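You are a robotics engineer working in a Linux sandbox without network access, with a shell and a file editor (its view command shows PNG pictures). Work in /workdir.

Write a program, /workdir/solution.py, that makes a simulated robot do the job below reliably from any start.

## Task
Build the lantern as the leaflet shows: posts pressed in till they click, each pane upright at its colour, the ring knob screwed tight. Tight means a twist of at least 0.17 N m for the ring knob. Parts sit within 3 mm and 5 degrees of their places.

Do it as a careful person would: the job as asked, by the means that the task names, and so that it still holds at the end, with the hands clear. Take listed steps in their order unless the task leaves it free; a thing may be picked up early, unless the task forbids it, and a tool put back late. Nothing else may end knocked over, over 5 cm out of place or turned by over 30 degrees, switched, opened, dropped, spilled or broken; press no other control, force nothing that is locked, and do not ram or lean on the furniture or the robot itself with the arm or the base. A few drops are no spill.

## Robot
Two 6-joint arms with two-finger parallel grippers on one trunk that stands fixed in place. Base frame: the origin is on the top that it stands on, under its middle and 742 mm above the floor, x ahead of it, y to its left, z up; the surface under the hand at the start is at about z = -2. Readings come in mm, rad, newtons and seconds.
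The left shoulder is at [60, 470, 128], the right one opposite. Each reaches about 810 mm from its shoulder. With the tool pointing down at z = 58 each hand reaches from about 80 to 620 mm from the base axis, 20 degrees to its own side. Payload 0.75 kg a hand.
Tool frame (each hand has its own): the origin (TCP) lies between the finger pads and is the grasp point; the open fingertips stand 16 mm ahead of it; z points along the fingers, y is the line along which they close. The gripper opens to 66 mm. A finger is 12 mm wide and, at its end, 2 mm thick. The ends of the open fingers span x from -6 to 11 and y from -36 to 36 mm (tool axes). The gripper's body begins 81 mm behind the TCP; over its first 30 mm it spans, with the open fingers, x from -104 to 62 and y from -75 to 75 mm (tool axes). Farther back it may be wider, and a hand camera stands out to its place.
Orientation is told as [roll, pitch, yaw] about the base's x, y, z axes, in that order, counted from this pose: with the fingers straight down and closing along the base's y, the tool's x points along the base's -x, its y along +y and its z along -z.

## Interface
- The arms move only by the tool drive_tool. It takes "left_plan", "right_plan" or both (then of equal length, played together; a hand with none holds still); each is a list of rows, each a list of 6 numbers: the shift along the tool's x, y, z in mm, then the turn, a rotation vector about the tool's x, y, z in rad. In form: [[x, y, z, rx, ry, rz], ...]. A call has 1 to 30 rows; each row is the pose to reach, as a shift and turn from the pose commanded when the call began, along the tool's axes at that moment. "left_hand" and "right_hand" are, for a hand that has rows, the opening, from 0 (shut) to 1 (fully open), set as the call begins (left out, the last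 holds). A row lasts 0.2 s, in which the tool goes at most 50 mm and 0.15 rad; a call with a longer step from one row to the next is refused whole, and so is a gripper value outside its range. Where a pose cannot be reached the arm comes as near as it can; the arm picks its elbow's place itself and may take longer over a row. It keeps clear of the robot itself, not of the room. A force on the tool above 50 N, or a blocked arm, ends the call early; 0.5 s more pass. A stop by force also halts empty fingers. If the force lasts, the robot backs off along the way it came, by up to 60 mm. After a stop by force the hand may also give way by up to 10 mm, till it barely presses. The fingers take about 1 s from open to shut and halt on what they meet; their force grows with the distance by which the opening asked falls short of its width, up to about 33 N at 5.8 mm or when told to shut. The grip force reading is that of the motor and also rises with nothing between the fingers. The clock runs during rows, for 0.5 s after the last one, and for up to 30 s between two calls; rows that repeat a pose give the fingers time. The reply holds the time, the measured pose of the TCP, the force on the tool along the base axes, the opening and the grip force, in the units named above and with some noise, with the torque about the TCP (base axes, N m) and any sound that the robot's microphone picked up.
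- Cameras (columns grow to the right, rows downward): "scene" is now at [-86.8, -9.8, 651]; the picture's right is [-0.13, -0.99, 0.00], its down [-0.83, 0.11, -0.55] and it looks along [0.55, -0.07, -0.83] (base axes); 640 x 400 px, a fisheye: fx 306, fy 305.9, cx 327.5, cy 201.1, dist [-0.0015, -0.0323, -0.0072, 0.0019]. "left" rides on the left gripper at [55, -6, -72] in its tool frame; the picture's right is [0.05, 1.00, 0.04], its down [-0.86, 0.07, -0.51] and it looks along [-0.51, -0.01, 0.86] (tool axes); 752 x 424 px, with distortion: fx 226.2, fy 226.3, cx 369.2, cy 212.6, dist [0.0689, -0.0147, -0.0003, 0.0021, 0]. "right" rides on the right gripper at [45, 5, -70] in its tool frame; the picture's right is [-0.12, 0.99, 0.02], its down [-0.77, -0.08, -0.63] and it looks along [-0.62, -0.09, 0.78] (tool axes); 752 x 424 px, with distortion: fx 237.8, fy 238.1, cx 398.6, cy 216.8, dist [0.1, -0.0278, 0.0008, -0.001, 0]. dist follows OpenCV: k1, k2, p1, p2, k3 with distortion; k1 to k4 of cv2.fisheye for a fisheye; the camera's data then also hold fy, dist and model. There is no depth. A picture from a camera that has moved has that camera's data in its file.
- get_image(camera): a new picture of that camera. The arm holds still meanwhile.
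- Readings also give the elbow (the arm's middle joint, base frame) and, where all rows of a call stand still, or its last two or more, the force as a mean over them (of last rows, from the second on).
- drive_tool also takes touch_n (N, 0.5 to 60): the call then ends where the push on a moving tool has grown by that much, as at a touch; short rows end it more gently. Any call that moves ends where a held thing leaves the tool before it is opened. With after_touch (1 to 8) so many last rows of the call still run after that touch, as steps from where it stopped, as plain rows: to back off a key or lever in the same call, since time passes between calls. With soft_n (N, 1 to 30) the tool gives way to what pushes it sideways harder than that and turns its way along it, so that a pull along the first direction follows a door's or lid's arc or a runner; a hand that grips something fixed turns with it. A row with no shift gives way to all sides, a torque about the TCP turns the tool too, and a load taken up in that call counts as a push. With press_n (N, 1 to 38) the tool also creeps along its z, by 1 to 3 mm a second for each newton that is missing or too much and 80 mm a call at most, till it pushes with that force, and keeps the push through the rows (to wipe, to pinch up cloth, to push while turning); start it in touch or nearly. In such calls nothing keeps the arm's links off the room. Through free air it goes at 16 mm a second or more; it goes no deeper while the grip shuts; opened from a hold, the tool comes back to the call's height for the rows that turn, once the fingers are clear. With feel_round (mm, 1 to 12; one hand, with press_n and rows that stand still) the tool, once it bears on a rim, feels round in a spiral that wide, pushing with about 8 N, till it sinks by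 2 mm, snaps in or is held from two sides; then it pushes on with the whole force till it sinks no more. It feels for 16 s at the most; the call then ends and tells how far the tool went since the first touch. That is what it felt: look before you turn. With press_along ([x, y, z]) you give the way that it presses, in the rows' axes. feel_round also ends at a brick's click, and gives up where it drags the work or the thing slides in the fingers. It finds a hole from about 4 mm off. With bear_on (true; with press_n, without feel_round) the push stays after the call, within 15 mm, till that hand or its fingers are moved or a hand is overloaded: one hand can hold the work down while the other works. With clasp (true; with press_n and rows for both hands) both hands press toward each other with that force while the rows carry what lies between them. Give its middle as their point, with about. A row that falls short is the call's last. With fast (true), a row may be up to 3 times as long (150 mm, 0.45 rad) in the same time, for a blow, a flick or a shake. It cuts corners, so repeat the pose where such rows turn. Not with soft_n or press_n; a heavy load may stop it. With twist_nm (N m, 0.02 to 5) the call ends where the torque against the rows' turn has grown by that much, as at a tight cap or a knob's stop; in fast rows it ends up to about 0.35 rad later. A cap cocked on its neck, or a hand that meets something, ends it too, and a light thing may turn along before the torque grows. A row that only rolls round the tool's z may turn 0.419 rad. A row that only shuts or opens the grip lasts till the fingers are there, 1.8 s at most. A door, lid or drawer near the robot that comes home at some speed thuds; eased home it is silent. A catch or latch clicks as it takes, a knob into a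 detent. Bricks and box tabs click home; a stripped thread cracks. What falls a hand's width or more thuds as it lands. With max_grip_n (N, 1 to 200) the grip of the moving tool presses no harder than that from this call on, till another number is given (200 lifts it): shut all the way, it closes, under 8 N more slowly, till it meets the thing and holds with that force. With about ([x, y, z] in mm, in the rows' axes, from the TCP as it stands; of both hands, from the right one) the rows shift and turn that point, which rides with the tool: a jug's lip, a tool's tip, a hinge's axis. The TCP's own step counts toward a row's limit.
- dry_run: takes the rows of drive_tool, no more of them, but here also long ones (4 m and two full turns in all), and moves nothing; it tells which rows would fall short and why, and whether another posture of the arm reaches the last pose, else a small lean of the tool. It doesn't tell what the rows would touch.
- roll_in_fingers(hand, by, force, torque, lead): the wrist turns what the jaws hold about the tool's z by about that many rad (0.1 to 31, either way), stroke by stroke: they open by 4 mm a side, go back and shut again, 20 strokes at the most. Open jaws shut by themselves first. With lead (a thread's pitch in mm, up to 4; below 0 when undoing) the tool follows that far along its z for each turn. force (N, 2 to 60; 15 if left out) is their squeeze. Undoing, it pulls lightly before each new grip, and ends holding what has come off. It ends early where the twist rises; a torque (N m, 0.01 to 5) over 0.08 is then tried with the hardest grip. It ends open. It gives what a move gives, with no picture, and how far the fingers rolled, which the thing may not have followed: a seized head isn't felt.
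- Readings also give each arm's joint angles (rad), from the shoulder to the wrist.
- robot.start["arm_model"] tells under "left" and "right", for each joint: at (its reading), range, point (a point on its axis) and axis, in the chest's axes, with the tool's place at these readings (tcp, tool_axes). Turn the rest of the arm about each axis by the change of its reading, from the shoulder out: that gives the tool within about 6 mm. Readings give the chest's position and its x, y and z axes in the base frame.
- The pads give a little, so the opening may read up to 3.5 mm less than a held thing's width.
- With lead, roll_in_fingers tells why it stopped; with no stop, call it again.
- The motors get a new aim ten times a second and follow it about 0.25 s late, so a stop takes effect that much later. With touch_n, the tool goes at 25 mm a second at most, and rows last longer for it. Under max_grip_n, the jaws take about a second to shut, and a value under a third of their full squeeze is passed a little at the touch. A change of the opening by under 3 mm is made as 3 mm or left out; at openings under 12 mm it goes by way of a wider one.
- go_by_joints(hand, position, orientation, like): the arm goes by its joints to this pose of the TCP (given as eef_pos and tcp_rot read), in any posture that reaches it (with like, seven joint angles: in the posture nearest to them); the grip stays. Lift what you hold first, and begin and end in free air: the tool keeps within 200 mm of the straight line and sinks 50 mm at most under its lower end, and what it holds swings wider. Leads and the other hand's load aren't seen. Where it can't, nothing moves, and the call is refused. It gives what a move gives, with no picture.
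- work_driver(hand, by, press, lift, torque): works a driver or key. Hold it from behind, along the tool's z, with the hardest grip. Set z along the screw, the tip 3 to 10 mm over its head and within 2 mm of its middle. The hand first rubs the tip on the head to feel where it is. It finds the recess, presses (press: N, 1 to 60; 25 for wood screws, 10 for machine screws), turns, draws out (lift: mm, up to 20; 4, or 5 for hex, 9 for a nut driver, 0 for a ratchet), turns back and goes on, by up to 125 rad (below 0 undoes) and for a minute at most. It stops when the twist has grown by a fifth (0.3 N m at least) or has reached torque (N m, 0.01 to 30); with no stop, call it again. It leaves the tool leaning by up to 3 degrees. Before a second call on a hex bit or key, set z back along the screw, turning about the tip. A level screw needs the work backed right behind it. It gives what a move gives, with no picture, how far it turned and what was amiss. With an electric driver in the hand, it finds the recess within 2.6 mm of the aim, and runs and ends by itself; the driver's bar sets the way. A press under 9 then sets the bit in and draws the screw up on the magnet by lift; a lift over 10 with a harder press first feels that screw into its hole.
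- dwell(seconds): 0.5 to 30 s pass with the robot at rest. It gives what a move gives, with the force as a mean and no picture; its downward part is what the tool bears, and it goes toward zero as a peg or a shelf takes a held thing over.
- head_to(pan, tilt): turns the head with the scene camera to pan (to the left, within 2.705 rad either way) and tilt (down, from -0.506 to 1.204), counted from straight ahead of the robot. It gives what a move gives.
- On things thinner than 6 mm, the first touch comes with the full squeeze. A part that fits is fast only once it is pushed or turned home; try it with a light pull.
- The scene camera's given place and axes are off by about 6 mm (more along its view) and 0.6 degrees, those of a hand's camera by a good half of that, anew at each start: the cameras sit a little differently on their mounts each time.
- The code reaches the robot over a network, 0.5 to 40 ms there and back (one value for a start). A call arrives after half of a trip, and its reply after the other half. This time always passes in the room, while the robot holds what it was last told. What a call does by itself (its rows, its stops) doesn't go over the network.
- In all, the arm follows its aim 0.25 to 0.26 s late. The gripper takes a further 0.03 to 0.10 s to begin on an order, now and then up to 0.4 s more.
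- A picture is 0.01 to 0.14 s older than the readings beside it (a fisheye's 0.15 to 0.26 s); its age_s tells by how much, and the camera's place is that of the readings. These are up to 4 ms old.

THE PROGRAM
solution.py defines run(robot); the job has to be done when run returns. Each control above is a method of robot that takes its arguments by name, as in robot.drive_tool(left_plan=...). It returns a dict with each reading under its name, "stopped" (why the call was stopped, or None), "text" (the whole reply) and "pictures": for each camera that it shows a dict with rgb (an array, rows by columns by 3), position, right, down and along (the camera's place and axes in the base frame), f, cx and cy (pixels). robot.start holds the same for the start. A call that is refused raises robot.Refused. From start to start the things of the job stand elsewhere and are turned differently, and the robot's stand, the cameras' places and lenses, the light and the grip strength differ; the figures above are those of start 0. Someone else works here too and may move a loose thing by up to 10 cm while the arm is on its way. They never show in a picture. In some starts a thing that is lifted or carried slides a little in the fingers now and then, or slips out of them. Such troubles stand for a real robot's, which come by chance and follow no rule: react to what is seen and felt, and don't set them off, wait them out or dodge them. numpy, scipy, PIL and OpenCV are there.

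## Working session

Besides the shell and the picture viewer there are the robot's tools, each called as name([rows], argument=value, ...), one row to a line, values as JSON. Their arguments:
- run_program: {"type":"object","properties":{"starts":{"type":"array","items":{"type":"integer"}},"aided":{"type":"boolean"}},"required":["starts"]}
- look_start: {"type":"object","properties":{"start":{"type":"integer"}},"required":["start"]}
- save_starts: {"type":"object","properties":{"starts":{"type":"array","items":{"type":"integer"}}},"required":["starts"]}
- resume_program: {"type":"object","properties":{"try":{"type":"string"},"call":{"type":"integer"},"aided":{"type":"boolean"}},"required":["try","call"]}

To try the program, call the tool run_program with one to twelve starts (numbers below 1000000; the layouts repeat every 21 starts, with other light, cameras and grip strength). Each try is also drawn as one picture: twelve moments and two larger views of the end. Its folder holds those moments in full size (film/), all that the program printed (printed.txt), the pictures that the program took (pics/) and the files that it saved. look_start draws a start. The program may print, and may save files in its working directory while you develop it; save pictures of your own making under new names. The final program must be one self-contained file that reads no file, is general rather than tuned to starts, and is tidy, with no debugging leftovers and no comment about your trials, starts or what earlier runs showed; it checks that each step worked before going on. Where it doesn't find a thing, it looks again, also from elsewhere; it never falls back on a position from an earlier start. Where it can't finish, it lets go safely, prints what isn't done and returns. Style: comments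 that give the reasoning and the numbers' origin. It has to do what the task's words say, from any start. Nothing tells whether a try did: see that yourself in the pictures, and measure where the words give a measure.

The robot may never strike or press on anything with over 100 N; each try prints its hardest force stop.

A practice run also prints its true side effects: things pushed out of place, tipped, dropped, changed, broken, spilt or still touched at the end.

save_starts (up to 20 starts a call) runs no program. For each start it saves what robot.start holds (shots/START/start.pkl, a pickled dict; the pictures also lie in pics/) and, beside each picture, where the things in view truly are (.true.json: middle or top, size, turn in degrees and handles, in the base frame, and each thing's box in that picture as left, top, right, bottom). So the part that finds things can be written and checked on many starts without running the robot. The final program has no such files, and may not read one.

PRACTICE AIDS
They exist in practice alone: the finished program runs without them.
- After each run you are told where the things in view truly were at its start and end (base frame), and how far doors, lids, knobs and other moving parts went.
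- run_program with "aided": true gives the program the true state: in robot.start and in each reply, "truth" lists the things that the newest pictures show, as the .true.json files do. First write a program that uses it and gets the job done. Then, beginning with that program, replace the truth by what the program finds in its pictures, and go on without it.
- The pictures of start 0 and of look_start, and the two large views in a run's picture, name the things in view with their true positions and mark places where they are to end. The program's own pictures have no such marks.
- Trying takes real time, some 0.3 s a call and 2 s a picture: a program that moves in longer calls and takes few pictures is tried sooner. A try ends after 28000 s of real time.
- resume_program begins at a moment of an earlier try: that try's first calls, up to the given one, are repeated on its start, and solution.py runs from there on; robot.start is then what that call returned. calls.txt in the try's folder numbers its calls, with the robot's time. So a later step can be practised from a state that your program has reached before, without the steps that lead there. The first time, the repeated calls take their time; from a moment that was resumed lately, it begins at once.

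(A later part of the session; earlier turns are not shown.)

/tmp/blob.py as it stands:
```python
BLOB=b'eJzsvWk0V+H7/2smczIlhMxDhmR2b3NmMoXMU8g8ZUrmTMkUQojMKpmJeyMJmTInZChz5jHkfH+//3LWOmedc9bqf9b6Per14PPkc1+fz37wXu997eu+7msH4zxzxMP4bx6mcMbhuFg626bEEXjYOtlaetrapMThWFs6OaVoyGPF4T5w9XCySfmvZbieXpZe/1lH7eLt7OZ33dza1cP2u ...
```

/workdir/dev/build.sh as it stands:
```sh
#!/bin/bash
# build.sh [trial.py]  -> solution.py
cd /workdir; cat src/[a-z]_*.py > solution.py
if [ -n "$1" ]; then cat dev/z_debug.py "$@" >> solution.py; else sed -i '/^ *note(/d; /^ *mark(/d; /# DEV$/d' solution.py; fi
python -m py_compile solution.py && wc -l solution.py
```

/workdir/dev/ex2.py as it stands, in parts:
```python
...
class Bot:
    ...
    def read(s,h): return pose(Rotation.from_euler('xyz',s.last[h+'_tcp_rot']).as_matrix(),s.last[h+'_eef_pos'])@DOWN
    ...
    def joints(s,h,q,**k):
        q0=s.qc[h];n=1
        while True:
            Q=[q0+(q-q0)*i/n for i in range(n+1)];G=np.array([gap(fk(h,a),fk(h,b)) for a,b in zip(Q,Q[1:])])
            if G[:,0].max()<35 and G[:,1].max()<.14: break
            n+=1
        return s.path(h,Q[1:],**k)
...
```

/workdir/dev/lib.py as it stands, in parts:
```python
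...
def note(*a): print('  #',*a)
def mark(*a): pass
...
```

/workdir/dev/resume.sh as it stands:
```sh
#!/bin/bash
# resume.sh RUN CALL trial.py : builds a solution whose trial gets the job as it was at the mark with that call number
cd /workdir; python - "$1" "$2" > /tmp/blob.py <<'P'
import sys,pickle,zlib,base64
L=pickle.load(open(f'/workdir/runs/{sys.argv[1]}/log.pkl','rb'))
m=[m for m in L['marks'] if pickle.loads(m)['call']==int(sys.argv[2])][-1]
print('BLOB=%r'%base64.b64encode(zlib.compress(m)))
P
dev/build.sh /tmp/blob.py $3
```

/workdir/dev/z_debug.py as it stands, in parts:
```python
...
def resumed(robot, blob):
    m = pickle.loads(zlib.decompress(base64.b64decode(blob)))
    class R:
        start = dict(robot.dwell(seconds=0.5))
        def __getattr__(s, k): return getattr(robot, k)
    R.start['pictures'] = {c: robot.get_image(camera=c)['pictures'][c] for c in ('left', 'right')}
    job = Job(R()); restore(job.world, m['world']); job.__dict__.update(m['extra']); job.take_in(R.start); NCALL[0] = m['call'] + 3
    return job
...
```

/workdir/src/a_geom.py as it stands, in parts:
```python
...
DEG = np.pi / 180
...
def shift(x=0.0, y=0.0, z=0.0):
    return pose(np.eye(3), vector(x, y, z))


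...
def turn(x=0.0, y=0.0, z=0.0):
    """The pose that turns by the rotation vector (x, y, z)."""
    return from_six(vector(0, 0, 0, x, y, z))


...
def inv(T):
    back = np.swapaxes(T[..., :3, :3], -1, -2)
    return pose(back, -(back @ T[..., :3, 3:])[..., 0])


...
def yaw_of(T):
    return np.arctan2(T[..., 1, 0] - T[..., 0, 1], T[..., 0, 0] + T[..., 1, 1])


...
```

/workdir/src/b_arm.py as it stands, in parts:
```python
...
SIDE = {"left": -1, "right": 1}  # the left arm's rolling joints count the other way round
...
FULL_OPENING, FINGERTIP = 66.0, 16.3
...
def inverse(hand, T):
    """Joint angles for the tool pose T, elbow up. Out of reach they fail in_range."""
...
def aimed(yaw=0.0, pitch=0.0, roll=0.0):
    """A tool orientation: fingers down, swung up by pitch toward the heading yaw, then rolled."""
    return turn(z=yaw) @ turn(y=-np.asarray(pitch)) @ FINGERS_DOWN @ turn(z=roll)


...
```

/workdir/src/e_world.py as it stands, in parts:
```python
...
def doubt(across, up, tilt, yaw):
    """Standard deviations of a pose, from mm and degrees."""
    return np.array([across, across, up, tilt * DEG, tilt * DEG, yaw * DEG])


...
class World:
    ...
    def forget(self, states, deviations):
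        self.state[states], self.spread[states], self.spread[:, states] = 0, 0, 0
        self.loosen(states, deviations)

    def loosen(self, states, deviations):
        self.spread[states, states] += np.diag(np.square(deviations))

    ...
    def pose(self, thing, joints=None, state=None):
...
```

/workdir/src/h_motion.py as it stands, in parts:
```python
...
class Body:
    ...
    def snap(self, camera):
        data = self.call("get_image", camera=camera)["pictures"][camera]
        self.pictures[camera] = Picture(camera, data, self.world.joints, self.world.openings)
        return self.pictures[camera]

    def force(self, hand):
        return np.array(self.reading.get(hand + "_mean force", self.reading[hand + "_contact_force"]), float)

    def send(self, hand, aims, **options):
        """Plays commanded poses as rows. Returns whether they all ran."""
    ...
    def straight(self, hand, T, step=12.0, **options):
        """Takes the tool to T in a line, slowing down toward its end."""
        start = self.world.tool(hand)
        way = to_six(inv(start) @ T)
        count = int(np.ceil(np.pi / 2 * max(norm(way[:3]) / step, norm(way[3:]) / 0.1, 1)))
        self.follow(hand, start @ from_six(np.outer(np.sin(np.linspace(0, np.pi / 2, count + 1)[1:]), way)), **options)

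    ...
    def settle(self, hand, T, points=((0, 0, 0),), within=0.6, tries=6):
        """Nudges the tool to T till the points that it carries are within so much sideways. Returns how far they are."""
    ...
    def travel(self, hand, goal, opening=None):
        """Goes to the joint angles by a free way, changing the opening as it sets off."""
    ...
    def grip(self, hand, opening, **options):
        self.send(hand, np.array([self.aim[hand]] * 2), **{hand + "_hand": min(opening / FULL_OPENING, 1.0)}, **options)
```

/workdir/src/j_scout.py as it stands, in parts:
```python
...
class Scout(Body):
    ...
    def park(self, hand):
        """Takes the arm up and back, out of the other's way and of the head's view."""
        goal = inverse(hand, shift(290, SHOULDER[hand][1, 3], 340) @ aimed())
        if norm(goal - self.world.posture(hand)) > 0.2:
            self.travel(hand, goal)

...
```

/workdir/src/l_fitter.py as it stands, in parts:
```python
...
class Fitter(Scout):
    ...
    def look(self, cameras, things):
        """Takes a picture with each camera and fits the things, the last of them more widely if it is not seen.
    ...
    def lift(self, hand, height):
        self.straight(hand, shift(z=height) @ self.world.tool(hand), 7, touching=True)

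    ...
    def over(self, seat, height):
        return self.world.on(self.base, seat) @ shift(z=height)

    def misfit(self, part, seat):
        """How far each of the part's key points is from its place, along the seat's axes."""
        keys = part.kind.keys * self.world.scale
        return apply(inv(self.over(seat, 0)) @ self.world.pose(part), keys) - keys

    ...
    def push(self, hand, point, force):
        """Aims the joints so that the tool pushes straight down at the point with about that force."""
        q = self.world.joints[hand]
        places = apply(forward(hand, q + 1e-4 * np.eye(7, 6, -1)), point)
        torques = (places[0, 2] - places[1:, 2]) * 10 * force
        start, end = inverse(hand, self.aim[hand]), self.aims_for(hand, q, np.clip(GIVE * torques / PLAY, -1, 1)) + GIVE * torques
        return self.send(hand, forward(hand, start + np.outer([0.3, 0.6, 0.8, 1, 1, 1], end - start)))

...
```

```bash
cd /workdir && cat > dev/trial2.py <<'E'
def trial(robot):
    j=resumed(robot,BLOB); w=j.world; K=np.array([1,1,1,57,57,57]); p=j.knob; G=[j.roof]; h='right'
    p.seat=p.home@shift(z=4.8)@turn(z=yaw_of(inv(j.over(p.home,0))@w.pose(p))); w.forget(p.states,doubt(.3,1,1,3))
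    j.park('left'); j.park('right'); g=turn(z=[0,np.pi])@shift(z=24*w.scale+FINGERTIP)@aimed()
    def target():
        T=j.over(p.home,j.misfit(p,p.home)[0,2]); T=T@turn(z=yaw_of(inv(T)@w.pose(p))); T[:2,3]=w.pose(p)[:2,3]; T=T@g
        return T[np.argmin(abs(SIDE[h]*inverse(h,T)[:,5]+.2))]
    def tr():
        note('TRUTH',[(t['name'],t.get('centre'),t.get('yaw'),t.get('foot_top_z')) for t in j.reading.get('truth',[]) if t['name'] in ('ring knob','lantern base','copper roof')])
    j.travel(h,inverse(h,shift(z=45)@target()),54); j.look([h],G+[p]); j.straight(h,shift(z=3)@target())
    for k in range(13):
        w.loosen(p.states,doubt(.1,1,.3,3)); j.look([h],[j.base]+G+[p]); note('knob',j.misfit(p,p.home),yaw_of(w.pose(p))/DEG,yaw_of(w.pose(j.roof))/DEG); tr()
        j.straight(h,target()); j.settle(h,target()); j.grip(h,0); j.push(h,(0,0,0),5); note('grip',w.openings[h],j.force(h),j.reading[h+'_wrist_torque'],w.joints[h][5]); mark(j,'gripped')
        q0=w.joints[h][5]
        for m in range(3):
            a=inverse(h,j.aim[h]); ok=j.send(h,j.aim[h]@turn(z=np.linspace(0,(1.6-q0)/3,10)[1:]),twist_nm=.1)
            note('turn',ok,w.joints[h][5]-a[5],j.force(h),j.reading[h+'_wrist_torque'],j.reading[h+'_eef_pos'],w.openings[h])
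            if not ok: break
        p.seat=p.seat@turn(z=q0-w.joints[h][5])
        if not ok: break
    mark(j,'stopped'); j.push(h,(0,0,0),18)
    for m in range(24):
        if w.joints[h][5]>2.9: break
        j.send(h,j.aim[h]@turn(z=np.array([.015,.03,.045,.045]))); note('more',w.joints[h][5],inverse(h,j.aim[h])[5],j.force(h),j.reading[h+'_wrist_torque'],w.openings[h],j.heard)
        t=j.reading[h+'_wrist_torque'][2]
        if m%2==0: j.snap(h); tr()
        if t>.55: break
    j.snap(h); tr(); j.push(h,(0,0,0),0)
    j.grip(h,54); j.snap(h); tr(); j.lift(h,50); j.park(h)
E
dev/resume.sh 016_start5 579 dev/trial2.py
```

```text
1739 solution.py
```

resume_program(try="016_start5", call=579, aided=true)

```text
start 5: the program ran to its end; ended at 1316 s after 229 calls; force stops 0; side effects: none; picture: runs/018_start5/film.png
truly, at the start (base frame, mm): lantern base middle [201.0, -107.0, 9.0], turned -177.0 degrees; lantern candle middle [304.0, 46.0, 26.0], turned 134.0 degrees; green pane middle [376.0, -233.0, 70.0], turned -2.0 degrees; yellow pane middle [374.0, -275.0, 70.0], turned -2.0 degrees; blue pane middle [373.0, -317.0, 70.0], turned -2.0 degrees; red pane middle [371.0, -360.0, 70.0], turned -2.0 degrees; top frame middle [270.0, 265.0, 0.0], turned 9.0 degrees; copper roof middle [339.0, -587.0, 31.0], turned -21.0 degrees; corner post middle [397.0, 125.0, 84.0], turned -170.0 degrees; corner post middle [400.0, 80.0, 84.0], turned 93.0 degrees; corner post middle [402.0, 36.0, 84.0], turned 93.0 degrees; corner post middle [404.0, -8.0, 84.0], turned 93.0 degrees; ring knob middle [231.0, 78.0, 2.0], turned -86.0 degrees; post holder middle [401.0, 58.0, 5.0], turned -87.0 degrees; pane holder middle [373.0,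 -298.0, 7.0], turned -92.0 degrees; lantern leaflet middle [560.0, -125.0, 123.0], turned -93.0 degrees
truly, at the end (base frame, mm): lantern base middle [201.0, -108.0, 9.0], turned -177.0 degrees; green pane middle [204.0, -164.0, 85.0], turned -177.0 degrees; red pane middle [144.0, -110.0, 85.0], turned 93.0 degrees; top frame middle [202.0, -108.0, 164.0], turned -87.0 degrees; copper roof middle [203.0, -109.0, 201.0], turned -177.0 degrees; corner post middle [142.0, -54.0, 85.0], turned -88.0 degrees; corner post middle [147.0, -166.0, 85.0], turned 93.0 degrees; corner post middle [260.0, -161.0, 85.0], turned 93.0 degrees; ring knob middle [203.0, -109.0, 259.0], turned -89.0 degrees; pane holder middle [373.0, -298.0, 7.0], turned -92.0 degrees; folded red t-shirt middle [168.0, 753.0, 22.0], turned -92.0 degrees
```

```bash
cd /workdir && head -22 runs/018_start5/notes.txt | cut -c1-230; echo ...; grep -E "knob \[" runs/018_start5/notes.txt | cut -c1-100; tail -62 runs/018_start5/notes.txt | cut -c1-200
```

```text
  #589 knob [[0.05 0.14 4.81]] 65.06218078396999 -176.96964742085942
  #589 TRUTH [('lantern base', [201.0, -107.0, 9.0], -177.0, [-7.0, 25.0]), ('copper roof', [200.0, -107.0, 201.0], -177.0, [163.0, 239.0]), ('ring knob', [200.0, -107.0, 259.0], 65.0, [233.0, 285.0])]
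  #593 settled 3 0.55
  #595 grip 0.0 [-1.79 -3.4   0.17] [0.16, -0.15, -0.04] -0.008425584164998567
  #595 MARK gripped t=961 cpu=1
  #596 turn True 0.528672305543605 [-2.2 -4.7  0.3] [0.1, -0.03, 0.08] [198.1, -110.5, 274.4] 0.0
  #597 turn True 0.5243974957371622 [-1.  -3.2  0.3] [0.12, -0.14, 0.06] [198.5, -110.8, 274.3] 0.0
  #598 turn True 0.5237363381575864 [-2.2 -5.2 -0.3] [0.22, -0.25, 0.05] [198.5, -110.9, 274.2] 0.0
  #599 knob [[0.11 0.04 4.54]] -26.407059186980682 -178.68242739778248
  #599 TRUTH [('lantern base', [201.0, -107.0, 9.0], -177.0, [-7.0, 25.0]), ('copper roof', [199.0, -107.0, 201.0], -178.0, [163.0, 239.0]), ('ring knob', [199.0, -107.0, 259.0], -26.0, [233.0, 285.0])]
  #607 settled 6 1.36
  #609 grip 0.0 [-0.89  0.28  3.33] [0.09, -0.12, -0.01] -1.5478442372127998
  #609 MARK gripped t=987 cpu=1
  #610 turn True 1.0397687557000141 [-2.2 -6.7 -0.2] [0.38, -0.13, 0.01] [196.6, -109.1, 274.2] 0.0
  #611 turn True 1.0424881108928554 [-1.2 -4.1  0.7] [0.18, 0.01, 0.06] [198.6, -110.2, 274.0] 0.0
  #612 turn True 1.0403980228029277 [ 0.5 -0.9  5.7] [-0.02, -0.05, 0.05] [198.5, -111.0, 273.9] 0.0
  #613 knob [[ 0.   -0.01  4.35]] 153.22342773379813 -178.69436625915534
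  #613 TRUTH [('lantern base', [201.0, -107.0, 9.0], -177.0, [-7.0, 25.0]), ('copper roof', [199.0, -107.0, 201.0], -178.0, [163.0, 239.0]), ('ring knob', [199.0, -107.0, 259.0], -26.0, [233.0, 285.0])]
  #620 settled 5 0.45
  #622 grip 0.0 [ 0.35  3.83 10.48] [-0.3, -0.05, 0.01] -1.5422229536267167
  #622 MARK gripped t=1013 cpu=2
  #623 turn True 1.037572602666258 [0.5 2.7 4.7] [-0.33, 0.09, 0.04] [197.5, -109.3, 274.0] 0.0
...
  #589 knob [[0.05 0.14 4.81]] 65.06218078396999 -176.96964742085942
  #599 knob [[0.11 0.04 4.54]] -26.407059186980682 -178.68242739778248
  #613 knob [[ 0.   -0.01  4.35]] 153.22342773379813 -178.69436625915534
  #626 knob [[-0.    0.05  4.5 ]] -27.114774254969447 -178.30723073731804
  #640 knob [[-0.02  0.05  3.94]] 152.72541382705893 -178.1563539284632
  #654 knob [[-0.01  0.01  3.97]] -27.061100751571466 -177.85800377176304
  #668 knob [[0.01 0.02 4.2 ]] 153.17860180322535 -178.01615072418502
  #682 knob [[-0.03  0.08  3.87]] -27.83407452274417 -177.91462085347524
  #696 knob [[-0.02 -0.06  3.7 ]] 152.6647413196053 -177.83546573942428
  #710 knob [[-0.02  0.03  3.95]] -27.854449858917217 -177.85026484284018
  #724 knob [[ 0.06 -0.01  4.03]] 153.07729619043408 -177.83884084854733
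  #738 knob [[-0.11 -0.02  3.7 ]] -27.838579216026506 -177.8899494334861
  #752 knob [[0.02 0.05 3.56]] 153.4943075974472 -177.93085440447763
  #734 grip 0.0 [-1.35  4.7  14.9 ] [-0.36, -0.05, -0.02] -1.5485956807099266
  #734 MARK gripped t=1212 cpu=4
  #735 turn True 1.0347769150115742 [-0.2  7.3 13.5] [-0.28, -0.15, 0.06] [200.0, -110.3, 273.3] 0.0
  #736 turn True 1.0397619123663295 [-0.1  2.6 12.4] [0.0, -0.17, 0.05] [202.1, -111.0, 272.8] 0.0
  #737 turn True 1.0425854076292569 [-1.9 -1.3  7.8] [0.1, -0.43, 0.02] [202.2, -113.4, 272.8] 0.0
  #738 knob [[-0.11 -0.02  3.7 ]] -27.838579216026506 -177.8899494334861
  #738 TRUTH [('lantern base', [201.0, -108.0, 9.0], -177.0, [-7.0, 25.0]), ('copper roof', [203.0, -109.0, 201.0], -177.0, [163.0, 239.0]), ('ring knob', [203.0, -109.0, 259.0], -27.0, [233.0, 285.0]
  #746 settled 6 2.03
  #748 grip 0.0 [-3.13  0.   10.79] [0.16, 0.13, 0.02] -1.5286976881642393
  #748 MARK gripped t=1239 cpu=4
  #749 turn True 1.036691938961009 [-2.1  1.9  9.1] [-0.04, -0.22, 0.04] [199.9, -110.6, 273.3] 0.0
  #750 turn True 1.0372506065974119 [-0.2  4.5 10.3] [-0.07, -0.08, -0.01] [202.5, -111.5, 272.8] 0.0
  #751 turn True 1.030695545799035 [ 1.   2.9 15.3] [-0.2, -0.15, 0.04] [202.6, -113.7, 272.5] 0.0
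  #752 knob [[0.02 0.05 3.56]] 153.4943075974472 -177.93085440447763
  #752 TRUTH [('lantern base', [201.0, -108.0, 9.0], -177.0, [-7.0, 25.0]), ('copper roof', [203.0, -109.0, 201.0], -177.0, [163.0, 239.0]), ('ring knob', [203.0, -109.0, 259.0], -27.0, [233.0, 285.0]
  #753 drive_tool right hand out of reach, approached as far as the arm can: row 18 (row 18: joint 6 at its end (1 is at the shoulder); short by 2.0 mm and 0.14 rad)
  #754 drive_tool right hand out of reach, approached as far as the arm can: row 1 (row 1: joint 6 at its end (1 is at the shoulder); short by 1.0 mm and 0.052 rad)
  #760 settled 6 1.50
  #762 grip 0.0 [-5.63 -4.15  8.97] [0.17, -0.33, -0.02] -1.5538682196329423
  #762 MARK gripped t=1262 cpu=4
  #763 turn True 1.0455920892559853 [ 0.5  5.  11.4] [-0.24, 0.23, 0.05] [200.1, -110.6, 273.4] 0.0
  #764 turn True 1.042246708334643 [-0.7  4.2 13. ] [0.15, 0.09, 0.05] [202.3, -111.0, 273.1] 0.0
  #765 turn True 1.0441599683979084 [-2.7 -3.4  6.9] [0.35, -0.05, 0.02] [202.7, -113.7, 272.6] 0.0
  #765 MARK stopped t=1270 cpu=4
  #767 more 1.6340276767857507 1.6466973678470234 [-5.4 -2.2 20.4] [0.28, -0.18, 0.03] 0.0 
  #768 TRUTH [('lantern base', [201.0, -108.0, 9.0], -177.0, [-7.0, 25.0]), ('copper roof', [203.0, -109.0, 201.0], -177.0, [163.0, 239.0]), ('ring knob', [203.0, -109.0, 259.0], -29.0, [233.0, 285.0]
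  #769 more 1.6787671159229156 1.6916973678470233 [-5.2 -1.9 20.8] [0.22, -0.24, 0.03] 0.0 
  #770 more 1.7245057199440272 1.7366973678470234 [-5.5 -3.5 20.7] [0.22, -0.32, 0.04] 0.0 
  #771 TRUTH [('lantern base', [201.0, -108.0, 9.0], -177.0, [-7.0, 25.0]), ('copper roof', [203.0, -109.0, 201.0], -177.0, [163.0, 239.0]), ('ring knob', [203.0, -109.0, 259.0], -35.0, [233.0, 285.0]
  #772 more 1.7744152168573004 1.7816973678470234 [-3.1 -2.4 21.1] [0.4, -0.11, -0.03] 0.0 
  #773 more 1.8198072718187297 1.8266973678470233 [-5.8 -3.8 19.2] [0.33, -0.22, 0.01] 0.0 
  #774 TRUTH [('lantern base', [201.0, -108.0, 9.0], -177.0, [-7.0, 25.0]), ('copper roof', [203.0, -109.0, 201.0], -177.0, [163.0, 239.0]), ('ring knob', [203.0, -109.0, 259.0], -40.0, [233.0, 285.0]
  #775 more 1.8613547243063047 1.8716973678470232 [-5.8 -4.4 18.7] [0.28, -0.23, -0.02] 0.0 
  #776 more 1.9038736812049057 1.9166973678470232 [-6.1 -4.5 18.6] [0.26, -0.29, 0.0] 0.0 
  #777 TRUTH [('lantern base', [201.0, -108.0, 9.0], -177.0, [-7.0, 25.0]), ('copper roof', [203.0, -110.0, 201.0], -177.0, [163.0, 239.0]), ('ring knob', [203.0, -110.0, 259.0], -45.0, [233.0, 285.0]
  #778 more 1.9547755630731276 1.9616973678470229 [-6.4 -7.7 16.7] [0.45, 0.0, -0.03] 0.0 
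  #779 more 1.9913168861301311 2.006697367847023 [-5.3 -4.1 21.5] [0.03, -0.27, 0.01] 0.0 
  #780 TRUTH [('lantern base', [201.0, -108.0, 9.0], -177.0, [-7.0, 25.0]), ('copper roof', [203.0, -109.0, 201.0], -177.0, [163.0, 239.0]), ('ring knob', [203.0, -109.0, 259.0], -50.0, [233.0, 285.0]
  #781 more 2.0459138454444936 2.051697367847023 [-3.9  1.3 26.5] [-0.15, 0.14, 0.06] 0.0 
  #782 more 2.0854751975847483 2.096697367847023 [-2.1  3.4 28.2] [-0.19, 0.07, 0.07] 0.0 
  #783 TRUTH [('lantern base', [201.0, -108.0, 9.0], -177.0, [-7.0, 25.0]), ('copper roof', [203.0, -109.0, 201.0], -177.0, [163.0, 239.0]), ('ring knob', [203.0, -109.0, 259.0], -55.0, [233.0, 285.0]
  #784 more 2.1334889262109815 2.141697367847023 [-5.  -1.4 25.2] [0.0, -0.01, 0.06] 0.0 
  #785 more 2.17756910913003 2.1866973678470227 [-4.6 -4.8 24.2] [0.14, -0.01, 0.06] 0.0 
  #786 TRUTH [('lantern base', [201.0, -108.0, 9.0], -177.0, [-7.0, 25.0]), ('copper roof', [203.0, -109.0, 201.0], -177.0, [163.0, 239.0]), ('ring knob', [203.0, -109.0, 259.0], -60.0, [233.0, 285.0]
  #787 more 2.2247578992686465 2.231697367847023 [-3.9 -0.3 26.2] [0.01, 0.03, 0.06] 0.0 
  #788 more 2.266931804743985 2.2766973678470235 [-6.  -5.7 22.3] [0.08, -0.01, 0.02] 0.0 
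  #789 TRUTH [('lantern base', [201.0, -108.0, 9.0], -177.0, [-7.0, 25.0]), ('copper roof', [203.0, -109.0, 201.0], -177.0, [163.0, 239.0]), ('ring knob', [203.0, -109.0, 259.0], -66.0, [233.0, 285.0]
  #790 more 2.3128342464917386 2.321697367847023 [-5.1 -2.8 24. ] [0.0, 0.0, 0.02] 0.0 
  #791 more 2.360027487636006 2.3666973678470233 [-4.6 -2.1 25.6] [0.01, 0.06, 0.05] 0.0 
  #792 TRUTH [('lantern base', [201.0, -108.0, 9.0], -177.0, [-7.0, 25.0]), ('copper roof', [203.0, -109.0, 201.0], -177.0, [163.0, 239.0]), ('ring knob', [203.0, -109.0, 259.0], -71.0, [233.0, 285.0]
  #793 more 2.3994980626488647 2.4116973678470233 [-6.2 -3.1 24.5] [-0.04, 0.05, 0.06] 0.0 
  #794 more 2.4419430828591886 2.456697367847023 [-6.6 -1.4 28.5] [-0.16, 0.06, 0.03] 0.0 
  #795 TRUTH [('lantern base', [201.0, -108.0, 9.0], -177.0, [-7.0, 25.0]), ('copper roof', [204.0, -109.0, 201.0], -177.0, [163.0, 239.0]), ('ring knob', [204.0, -109.0, 259.0], -76.0, [233.0, 285.0]
  #796 more 2.493111346506614 2.501697367847023 [-5.2 -2.1 29. ] [-0.07, 0.06, 0.02] 0.0 
  #797 more 2.5388047605712325 2.546697367847023 [-2.7  4.8 30.2] [-0.48, 0.25, 0.04] 0.0 
  #798 TRUTH [('lantern base', [201.0, -108.0, 9.0], -177.0, [-7.0, 25.0]), ('copper roof', [204.0, -109.0, 201.0], -177.0, [163.0, 239.0]), ('ring knob', [204.0, -109.0, 259.0], -81.0, [233.0, 285.0]
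  #799 more 2.585452523991232 2.591697367847023 [-7.2 -7.1 18.8] [0.14, 0.13, 0.06] 0.0 
  #800 more 2.6276944206295325 2.636697367847023 [-5.3 -2.1 22.6] [-0.25, 0.24, 0.05] 0.0 
  #801 TRUTH [('lantern base', [201.0, -108.0, 9.0], -177.0, [-7.0, 25.0]), ('copper roof', [204.0, -109.0, 201.0], -177.0, [163.0, 239.0]), ('ring knob', [203.0, -109.0, 259.0], -86.0, [233.0, 285.0]
  #802 more 2.675800574151811 2.6816973678470233 [-6.5 -8.5 16.6] [0.29, 0.15, 0.05] 0.0 
  #803 TRUTH [('lantern base', [201.0, -108.0, 9.0], -177.0, [-7.0, 25.0]), ('copper roof', [204.0, -109.0, 201.0], -177.0, [163.0, 239.0]), ('ring knob', [204.0, -109.0, 259.0], -89.0, [233.0, 285.0]
  #806 TRUTH [('lantern base', [201.0, -108.0, 9.0], -177.0, [-7.0, 25.0]), ('copper roof', [203.0, -109.0, 201.0], -177.0, [163.0, 239.0]), ('ring knob', [203.0, -109.0, 259.0], -89.0, [233.0, 285.0]
```

```bash
cd /workdir && python - <<'E'
s=open('dev/trial2.py').read()
s=s.replace("        if not ok: break\n    mark(j,'stopped')","        if not ok: break\n        j.push(h,(0,0,0),0); j.grip(h,54)\n    mark(j,'stopped')")
s=s.replace("(t['name'],t.get('centre'),t.get('yaw'),t.get('foot_top_z'))","(*t.get('centre'),t.get('yaw'))")
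open('dev/trial2.py','w').write(s)
E
dev/resume.sh 016_start5 579 dev/trial2.py
```

```text
1740 solution.py
```

resume_program(try="016_start5", call=579, aided=true)

```text
start 5: the program ran to its end; ended at 1253 s after 157 calls; force stops 0; side effects: none; picture: runs/019_start5/film.png
truly, at the start (base frame, mm): lantern base middle [201.0, -107.0, 9.0], turned -177.0 degrees; lantern candle middle [304.0, 46.0, 26.0], turned 134.0 degrees; green pane middle [376.0, -233.0, 70.0], turned -2.0 degrees; yellow pane middle [374.0, -275.0, 70.0], turned -2.0 degrees; blue pane middle [373.0, -317.0, 70.0], turned -2.0 degrees; red pane middle [371.0, -360.0, 70.0], turned -2.0 degrees; top frame middle [270.0, 265.0, 0.0], turned 9.0 degrees; copper roof middle [339.0, -587.0, 31.0], turned -21.0 degrees; corner post middle [397.0, 125.0, 84.0], turned -170.0 degrees; corner post middle [400.0, 80.0, 84.0], turned 93.0 degrees; corner post middle [402.0, 36.0, 84.0], turned 93.0 degrees; corner post middle [404.0, -8.0, 84.0], turned 93.0 degrees; ring knob middle [231.0, 78.0, 2.0], turned -86.0 degrees; post holder middle [401.0, 58.0, 5.0], turned -87.0 degrees; pane holder middle [373.0, -298.0, 7.0], turned -92.0 degrees; lantern leaflet middle [560.0, -125.0, 123.0], turned -93.0 degrees
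truly, at the end (base frame, mm): lantern base middle [201.0, -107.0, 9.0], turned -177.0 degrees; green pane middle [203.0, -164.0, 85.0], turned -177.0 degrees; red pane middle [144.0, -110.0, 85.0], turned 93.0 degrees; top frame middle [200.0, -108.0, 164.0], turned -87.0 degrees; copper roof middle [200.0, -108.0, 201.0], turned -179.0 degrees; corner post middle [141.0, -53.0, 85.0], turned -87.0 degrees; corner post middle [147.0, -166.0, 85.0], turned 93.0 degrees; corner post middle [260.0, -160.0, 85.0], turned 93.0 degrees; ring knob middle [200.0, -108.0, 255.0], turned 3.0 degrees; pane holder middle [373.0, -298.0, 7.0], turned -92.0 degrees; folded red t-shirt middle [168.0, 753.0, 22.0], turned -92.0 degrees
```

```bash
cd /workdir && f=$(ls -d runs/*|tail -1)/notes.txt; grep -E "knob \[|grip " $f | cut -c1-90; tail -34 $f | cut -c1-160
```

```text
  #589 knob [[0.06 0.12 5.06]] 65.37581831752124 -177.05727857811866
  #593 grip 0.4 [-1.76 -3.76  0.03] [0.2, -0.16, -0.07] -0.015026754589154798
  #599 knob [[-0.02  0.03  3.86]] -27.618158529803356 -178.60962024760286
  #606 grip 0.0 [0.1  1.58 6.  ] [0.02, -0.19, -0.03] -1.5316888083264903
  #612 knob [[0.11 0.12 3.03]] 152.8569428914134 -178.74522458747867
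  #618 grip 3.0 [-2.89 -6.53  0.18] [0.2, -0.18, -0.04] -1.5443959521528832
  #624 knob [[-0.12 -0.02  2.29]] -25.1405988848745 -177.93571039733288
  #629 grip 3.0 [-0.87 -2.33  0.39] [-0.02, -0.08, 0.03] -1.5768428678062436
  #635 knob [[0.06 0.08 2.14]] 156.70301014146526 -178.21095752046915
  #640 grip 0.0 [-0.16 -1.6   2.74] [0.14, -0.1, 0.02] -1.603950230519399
  #646 knob [[-0.   -0.03  1.99]] -27.35454040496552 -178.1787231555645
  #652 grip 0.4 [0.62 0.96 2.5 ] [-0.16, -0.03, 0.03] -1.525541541587076
  #658 knob [[0.05 0.03 1.8 ]] 151.87966509867852 -177.78232184891743
  #666 grip 2.9 [-1.11 -2.18  2.24] [0.07, -0.15, -0.01] -1.5200684317088524
  #672 knob [[0.01 0.01 0.97]] -28.116422208505654 -177.57544002005832
  #677 grip 0.1 [ 0.29  0.84 -0.03] [0.03, -0.09, 0.02] -1.5078586486066423
  #683 knob [[ 0.02 -0.05  1.18]] 152.7003690956169 -177.51985322086338
  #689 grip 0.1 [-1.56 -4.86  0.13] [0.17, -0.12, 0.0] -1.5224901241921855
  #695 knob [[ 0.04 -0.07  1.21]] -28.20595937997901 -177.60828759883475
  #703 grip 0.0 [0.03 0.02 3.88] [-0.06, 0.11, 0.04] -1.5095368850316289
  #709 knob [[0.07 0.04 0.06]] 152.3204146791206 -177.46601686574834
  #714 grip 0.1 [-0.15 -1.21  0.82] [0.05, -0.07, -0.03] -1.5170323792526268
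  #690 turn True 1.0349730388434066 [0.2 0.7 0.9] [-0.08, -0.01, 0.05] [196.0, -111.3, 270.9] 0.1
  #691 turn True 1.0308950319246757 [-0.2 -0.5  1.5] [-0.01, 0.05, 0.05] [196.2, -111.4, 270.7] 0.1
  #692 turn True 1.036152728400448 [2.1 3.5 5.5] [-0.33, 0.04, 0.04] [196.7, -111.6, 270.7] 0.1
  #695 knob [[ 0.04 -0.07  1.21]] -28.20595937997901 -177.60828759883475
  #695 TRUTH [(201.0, -107.0, 9.0, -177.0), (199.0, -108.0, 201.0, -177.0), (199.0, -108.0, 255.0, -27.0)]
  #701 settled 4 0.33
  #703 grip 0.0 [0.03 0.02 3.88] [-0.06, 0.11, 0.04] -1.5095368850316289
  #703 MARK gripped t=1198 cpu=3
  #704 turn True 1.0264638072813224 [1.2 2.1 4.9] [-0.06, 0.06, 0.06] [195.8, -110.6, 269.9] 0.0
  #705 turn True 1.0281065018463267 [2.8 4.9 7.9] [-0.17, 0.22, 0.05] [196.9, -111.1, 269.9] 0.0
  #706 turn True 1.0240279445604834 [-0.8 -2.4  1.4] [0.36, 0.03, -0.03] [197.1, -111.6, 269.7] 0.0
  #709 knob [[0.07 0.04 0.06]] 152.3204146791206 -177.46601686574834
  #709 TRUTH [(201.0, -107.0, 9.0, -177.0), (199.0, -108.0, 201.0, -177.0), (199.0, -108.0, 255.0, 153.0)]
  #712 settled 1 0.49
  #714 grip 0.1 [-0.15 -1.21  0.82] [0.05, -0.07, -0.03] -1.5170323792526268
  #714 MARK gripped t=1224 cpu=3
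  #715 turn True 1.0282363049248544 [ 0.3 -0.3  0.6] [0.02, -0.03, 0.08] [196.1, -111.5, 270.3] 0.1
  #716 turn True 1.025908700249761 [-2.8 -4.2  0.4] [0.19, -0.18, 0.03] [196.0, -111.5, 270.2] 0.1
  #717 drive_tool stopped in row 4 (right hand): the torque grew by the amount asked; the commanded pose is now the measured one
  #717 turn False 0.32880227780936677 [ 0.   1.3 -0.1] [-0.11, 0.07, -0.17] [196.0, -111.5, 270.1] 0.1
  #717 MARK stopped t=1231 cpu=3
  #719 more 0.9072796870239527 0.9426403392954064 [-1.4 -1.4  6.7] [0.23, 0.01, 0.1] 0.1 
  #720 TRUTH [(201.0, -107.0, 9.0, -177.0), (199.0, -109.0, 201.0, -177.0), (199.0, -109.0, 255.0, 13.0)]
  #721 more 0.9351327228943275 0.9876403392954064 [ 1.   2.  12.8] [-0.27, 0.05, 0.27] 0.1 
  #722 more 0.977389599167058 1.0326403392954064 [0.2 0.  9.1] [-0.1, -0.06, 0.27] 0.1 
  #723 TRUTH [(201.0, -107.0, 9.0, -177.0), (199.0, -109.0, 201.0, -177.0), (199.0, -109.0, 255.0, 10.0)]
  #724 more 1.0210987274259624 1.0776403392954064 [ 1.4  3.4 12.2] [-0.29, 0.02, 0.26] 0.1 
  #725 more 1.0659354127317306 1.1226403392954063 [ 0.8  1.6 10.2] [-0.04, -0.06, 0.3] 0.1 
  #726 TRUTH [(201.0, -107.0, 9.0, -177.0), (199.0, -108.0, 201.0, -177.0), (199.0, -108.0, 255.0, 5.0)]
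  #727 more 1.0944499842095894 1.1676403392954064 [-0.7 -1.4  8.4] [-0.02, -0.08, 0.41] 0.1 
  #728 more 1.1244574749158947 1.2126403392954064 [ 2.1 -0.5  6.8] [-0.3, 0.17, 0.65] 0.4 
  #729 TRUTH [(201.0, -107.0, 9.0, -177.0), (199.0, -108.0, 201.0, -178.0), (199.0, -108.0, 255.0, 3.0)]
  #730 TRUTH [(201.0, -107.0, 9.0, -177.0), (199.0, -108.0, 201.0, -178.0), (199.0, -108.0, 255.0, 3.0)]
  #733 TRUTH [(201.0, -107.0, 9.0, -177.0), (200.0, -108.0, 201.0, -179.0), (200.0, -108.0, 255.0, 3.0)]
```

```bash
cd /workdir && sed -n 1,92p src/c_shapes.py && sed -n 103,114p src/c_shapes.py && cat src/d_vision.py | sed -n 1,79p
```

```text
# ----------------------------------------------------------------------------
# Shapes, measured in close pictures of the kit at the size whose base is 156 mm wide.
# All parts of a kit share one scale, which is found anew each time.
# ----------------------------------------------------------------------------


class Shape:
    """Points on edges (to fit to pictures), convex solids (that hide and collide) and coloured spots.

    An edge point with a radius lies on the axis of something round and stands for its outline,
    the sign telling on which side.
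    """

    def __init__(self):
        self.points, self.ways, self.radii = np.zeros((0, 3)), np.zeros((0, 3)), np.zeros(0)
        self.solids, self.corners, self.spots = [], np.zeros((0, 3)), {}

    def edge(self, points, ways, radius=0.0):
        for r in {radius, -radius}:
            self.points = np.vstack([self.points, points])
            self.ways = np.vstack([self.ways, np.broadcast_to(unit(ways), points.shape)])
            self.radii = np.r_[self.radii, np.full(len(points), r)]

    def line(self, a, b, count, radius=0.0):
        self.edge(np.linspace(a, b, count + 2)[1:-1], np.subtract(b, a), radius)

    def loop(self, corners, *counts):
        for i, corner in enumerate(corners):
            self.line(corners[i - 1], corner, counts[i % len(counts)])

    def circle(self, T, size, count, radius=0.0):
        rim = disc(size, 0, count)
        self.edge(apply(T, rim), np.cross(UP, rim) @ T[:3, :3].T, radius)

    def solid(self, *corners):
        corners = np.vstack(corners)
        self.solids.append(np.unique(ConvexHull(corners).equations.round(5), axis=0))
        self.corners = np.vstack([self.corners, corners])

    def block(self, half_x, half_y, low, high, along_y, along_x, along_z):
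        bottom, top = oblong(half_x, half_y, low), oblong(half_x, half_y, high)
        self.loop(bottom, along_y, along_x)
        self.loop(top, along_y, along_x)
        for a, b in zip(bottom, top):
            self.line(a, b, along_z)

    def drum(self, radius, low, high, around, along):
        self.circle(shift(z=low), radius, around)
        self.circle(shift(z=high), radius, around)
        self.line([0, 0, low], [0, 0, high], along, radius)
        self.solid(disc(radius, low), disc(radius, high))

    def spot(self, colour, points):
        self.spots[colour] = np.vstack([self.spots.get(colour, np.zeros((0, 3))), points])

    def outline(self, eye):
        """The edge points, those of round bodies moved out to where the eye's rays graze them."""
        to_eye = eye - self.points
        to_eye -= self.ways * np.sum(to_eye * self.ways, axis=1, keepdims=True)
        share = np.minimum(abs(self.radii) / np.maximum(norm(to_eye), 1e-6), 1)[:, None]
        toward, radii = unit(to_eye), self.radii[:, None]
        return self.points + abs(radii) * share * toward + radii * np.sqrt(1 - share ** 2) * np.cross(self.ways, toward)

    def hides(self, points, eye, margin):
        """Whether a solid, grown by the margin, lies between each point and the eye."""
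        hidden = False
        for planes in self.solids:
            outside = points @ planes[:, :3].T + planes[:, 3] - margin
            rate = (eye - points) @ planes[:, :3].T + 1e-9
            crossing = -outside / rate
            enters = np.where(rate < 0, crossing, 0).max(axis=-1)
            hidden = hidden | (enters < np.where(rate > 0, crossing, 1).min(axis=-1))
        return hidden

    def distance(self, points):
        """How far outside the shape each point lies, at the least."""
        return np.min([(points @ planes[:, :3].T + planes[:, 3]).max(axis=-1) for planes in self.solids], axis=0)


def oblong(half_x, half_y, z):
    return vector(half_x * np.array([1, -1, -1, 1]), half_y * np.array([1, 1, -1, -1]), z)


def disc(radius, z, count=16):
    angles = np.arange(count) * 2 * np.pi / count
    return vector(radius * np.cos(angles), radius * np.sin(angles), z)


def box(half_x, half_y, low, high):
    return np.vstack([oblong(half_x, half_y, low), oblong(half_x, half_y, high)])


def base_shape(half=78.0, strip=35.0, strip_from=66.0, strip_drop=11.7, socket=5.3, bore=21.0):
    shape, top = Shape(), BASE_TOP
    shape.loop(oblong(half, half, top), 16)
    shape.loop(oblong(half, half, 0), 6)
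    shape.solid(box(half, half, 0, top))
    for T, colour in zip(turn(z=QUARTERS), COLOURS):
        shape.line(*apply(T, [[half, half, 0], [half, half, top]]), 2)
        shape.line(*apply(T, [[strip_from, -strip, top + 0.3], [strip_from, strip, top + 0.3]]), 8)
        shape.line(*apply(T, [[half + 0.3, -strip, top - strip_drop], [half + 0.3, strip, top - strip_drop]]), 6)
        for y in (-strip, strip):
            shape.line(*apply(T, [[strip_from, y, top + 0.3], [half, y, top + 0.3]]), 3)
            shape.line(*apply(T, [[half + 0.3, y, top], [half + 0.3, y, top - strip_drop]]), 3)
# ----------------------------------------------------------------------------
# Pictures
# ----------------------------------------------------------------------------


def sample(image, pixels, method=cv2.INTER_LINEAR):
    """The image's values at a two-dimensional array of pixel positions; zero outside it."""
    return cv2.remap(image, np.clip(pixels, -9, 9999).astype(np.float32), None, method)


def given_pose(data):
    u, _, v = np.linalg.svd(np.array([data["right"], data["down"], data["along"]]).T)
    return pose(u @ v, data["position"])


class Picture:
    """A picture with its lens, and with how the arms and fingers stood."""

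    def __init__(self, camera, data, joints, openings):
        self.camera, self.joints, self.openings = camera, dict(joints), dict(openings)
        self.given = given_pose(data)
        self.rgb = data["rgb"].astype(np.float32)
        # Colour counts more than brightness for edges: shading and highlights change only the latter.
        self.vivid = 2.2 * self.rgb - 1.4 * self.rgb.mean(axis=2, keepdims=True)
        self.size = np.array(self.rgb.shape[1::-1])
        self.focal = np.array([data["f"], data.get("fy", data["f"])])
        self.centre = np.array([data["cx"], data["cy"]])
        self.dist, self.fisheye = data.get("dist", np.zeros(5)), data.get("model") == "fisheye"
        self.grains = {}

    def project(self, points):
        """Pixel positions of points that are given in the camera's frame."""
        depth, k = np.maximum(points[..., 2], 1e-3), self.dist
        x, y = points[..., 0] / depth, points[..., 1] / depth
        r2 = x * x + y * y + 1e-12
        if self.fisheye:
            angle = np.arctan(np.sqrt(r2))
            a2 = angle * angle
            gain = angle * (1 + a2 * (k[0] + a2 * (k[1] + a2 * (k[2] + a2 * k[3])))) / np.sqrt(r2)
            return vector(x * gain, y * gain) * self.focal + self.centre
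        capped = np.minimum(r2, 4.0)  # far outside the picture the polynomial would fold back into it
        gain = np.maximum(1 + capped * (k[0] + capped * (k[1] + capped * k[4])), 0.7)
        u = x * gain + 2 * k[2] * x * y + k[3] * (r2 + 2 * x * x)
        v = y * gain + 2 * k[3] * x * y + k[2] * (r2 + 2 * y * y)
        return vector(u, v) * self.focal + self.centre

    def shows(self, points, border=5):
        """Whether points in the camera's frame lie in the well-drawn part of the picture."""
        pixels = self.project(points)
        ahead = points[..., 2] > (0.42 if self.fisheye else 0.55) * norm(points)
        return ahead & np.all((pixels > border) & (pixels < self.size - 1 - border), axis=-1)

    def grain(self, blur):
        """Which way the edges run: cosine and sine of twice the gradient's angle, faded where it is weak."""
        if not self.grains:
            soft = cv2.GaussianBlur(self.vivid, (0, 0), 0.8)
            gx, gy = cv2.Sobel(soft, -1, 1, 0) / 8, cv2.Sobel(soft, -1, 0, 1) / 8
            power = (gx * gx + gy * gy).sum(axis=2) + 0.4 * (soft.mean(axis=2) + 10)
            self.grains[0] = np.dstack([(gx * gx - gy * gy).sum(axis=2) / power, 2 * (gx * gy).sum(axis=2) / power])
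        if blur not in self.grains:
            self.grains[blur] = cv2.GaussianBlur(self.grains[0], (0, 0), blur)
        return self.grains[blur]

    def nearest_edges(self, pixels, normals, reach):
        """Along each normal: the offset of the likeliest edge within reach, and its clearness from 0 to 1."""
        steps = np.arange(-reach - 1, reach + 1.01, 0.5)
        line = pixels[:, None] + steps[:, None] * normals[:, None]
        along = (normals[:, ::-1] * [1, -1])[:, None]
        profile = np.mean([sample(self.vivid, np.clip(line + k * along, 1, self.size - 3), cv2.INTER_CUBIC)
                           for k in (-1.2, 0, 1.2)], axis=0)
        slope = norm(profile[:, 2:] - profile[:, :-2])
        before, here, after, steps = slope[:, :-2], slope[:, 1:-1], slope[:, 2:], steps[2:-2]
        contrast = here * (here >= before) * (here > after) / np.sqrt(abs(profile[:, 2:-2].mean(axis=2)) + 10)
        clearness = contrast ** 3 / (contrast ** 3 + 1)
        best = np.arange(len(pixels)), np.argmax(clearness * np.exp(-0.8 * (steps / reach) ** 2), axis=1)
        before, here, after = before[best], here[best], after[best]
        return steps[best[1]] + np.clip(0.25 * (before - after) / np.minimum(before - 2 * here + after, -1e-6), -1, 1), clearness[best]
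```

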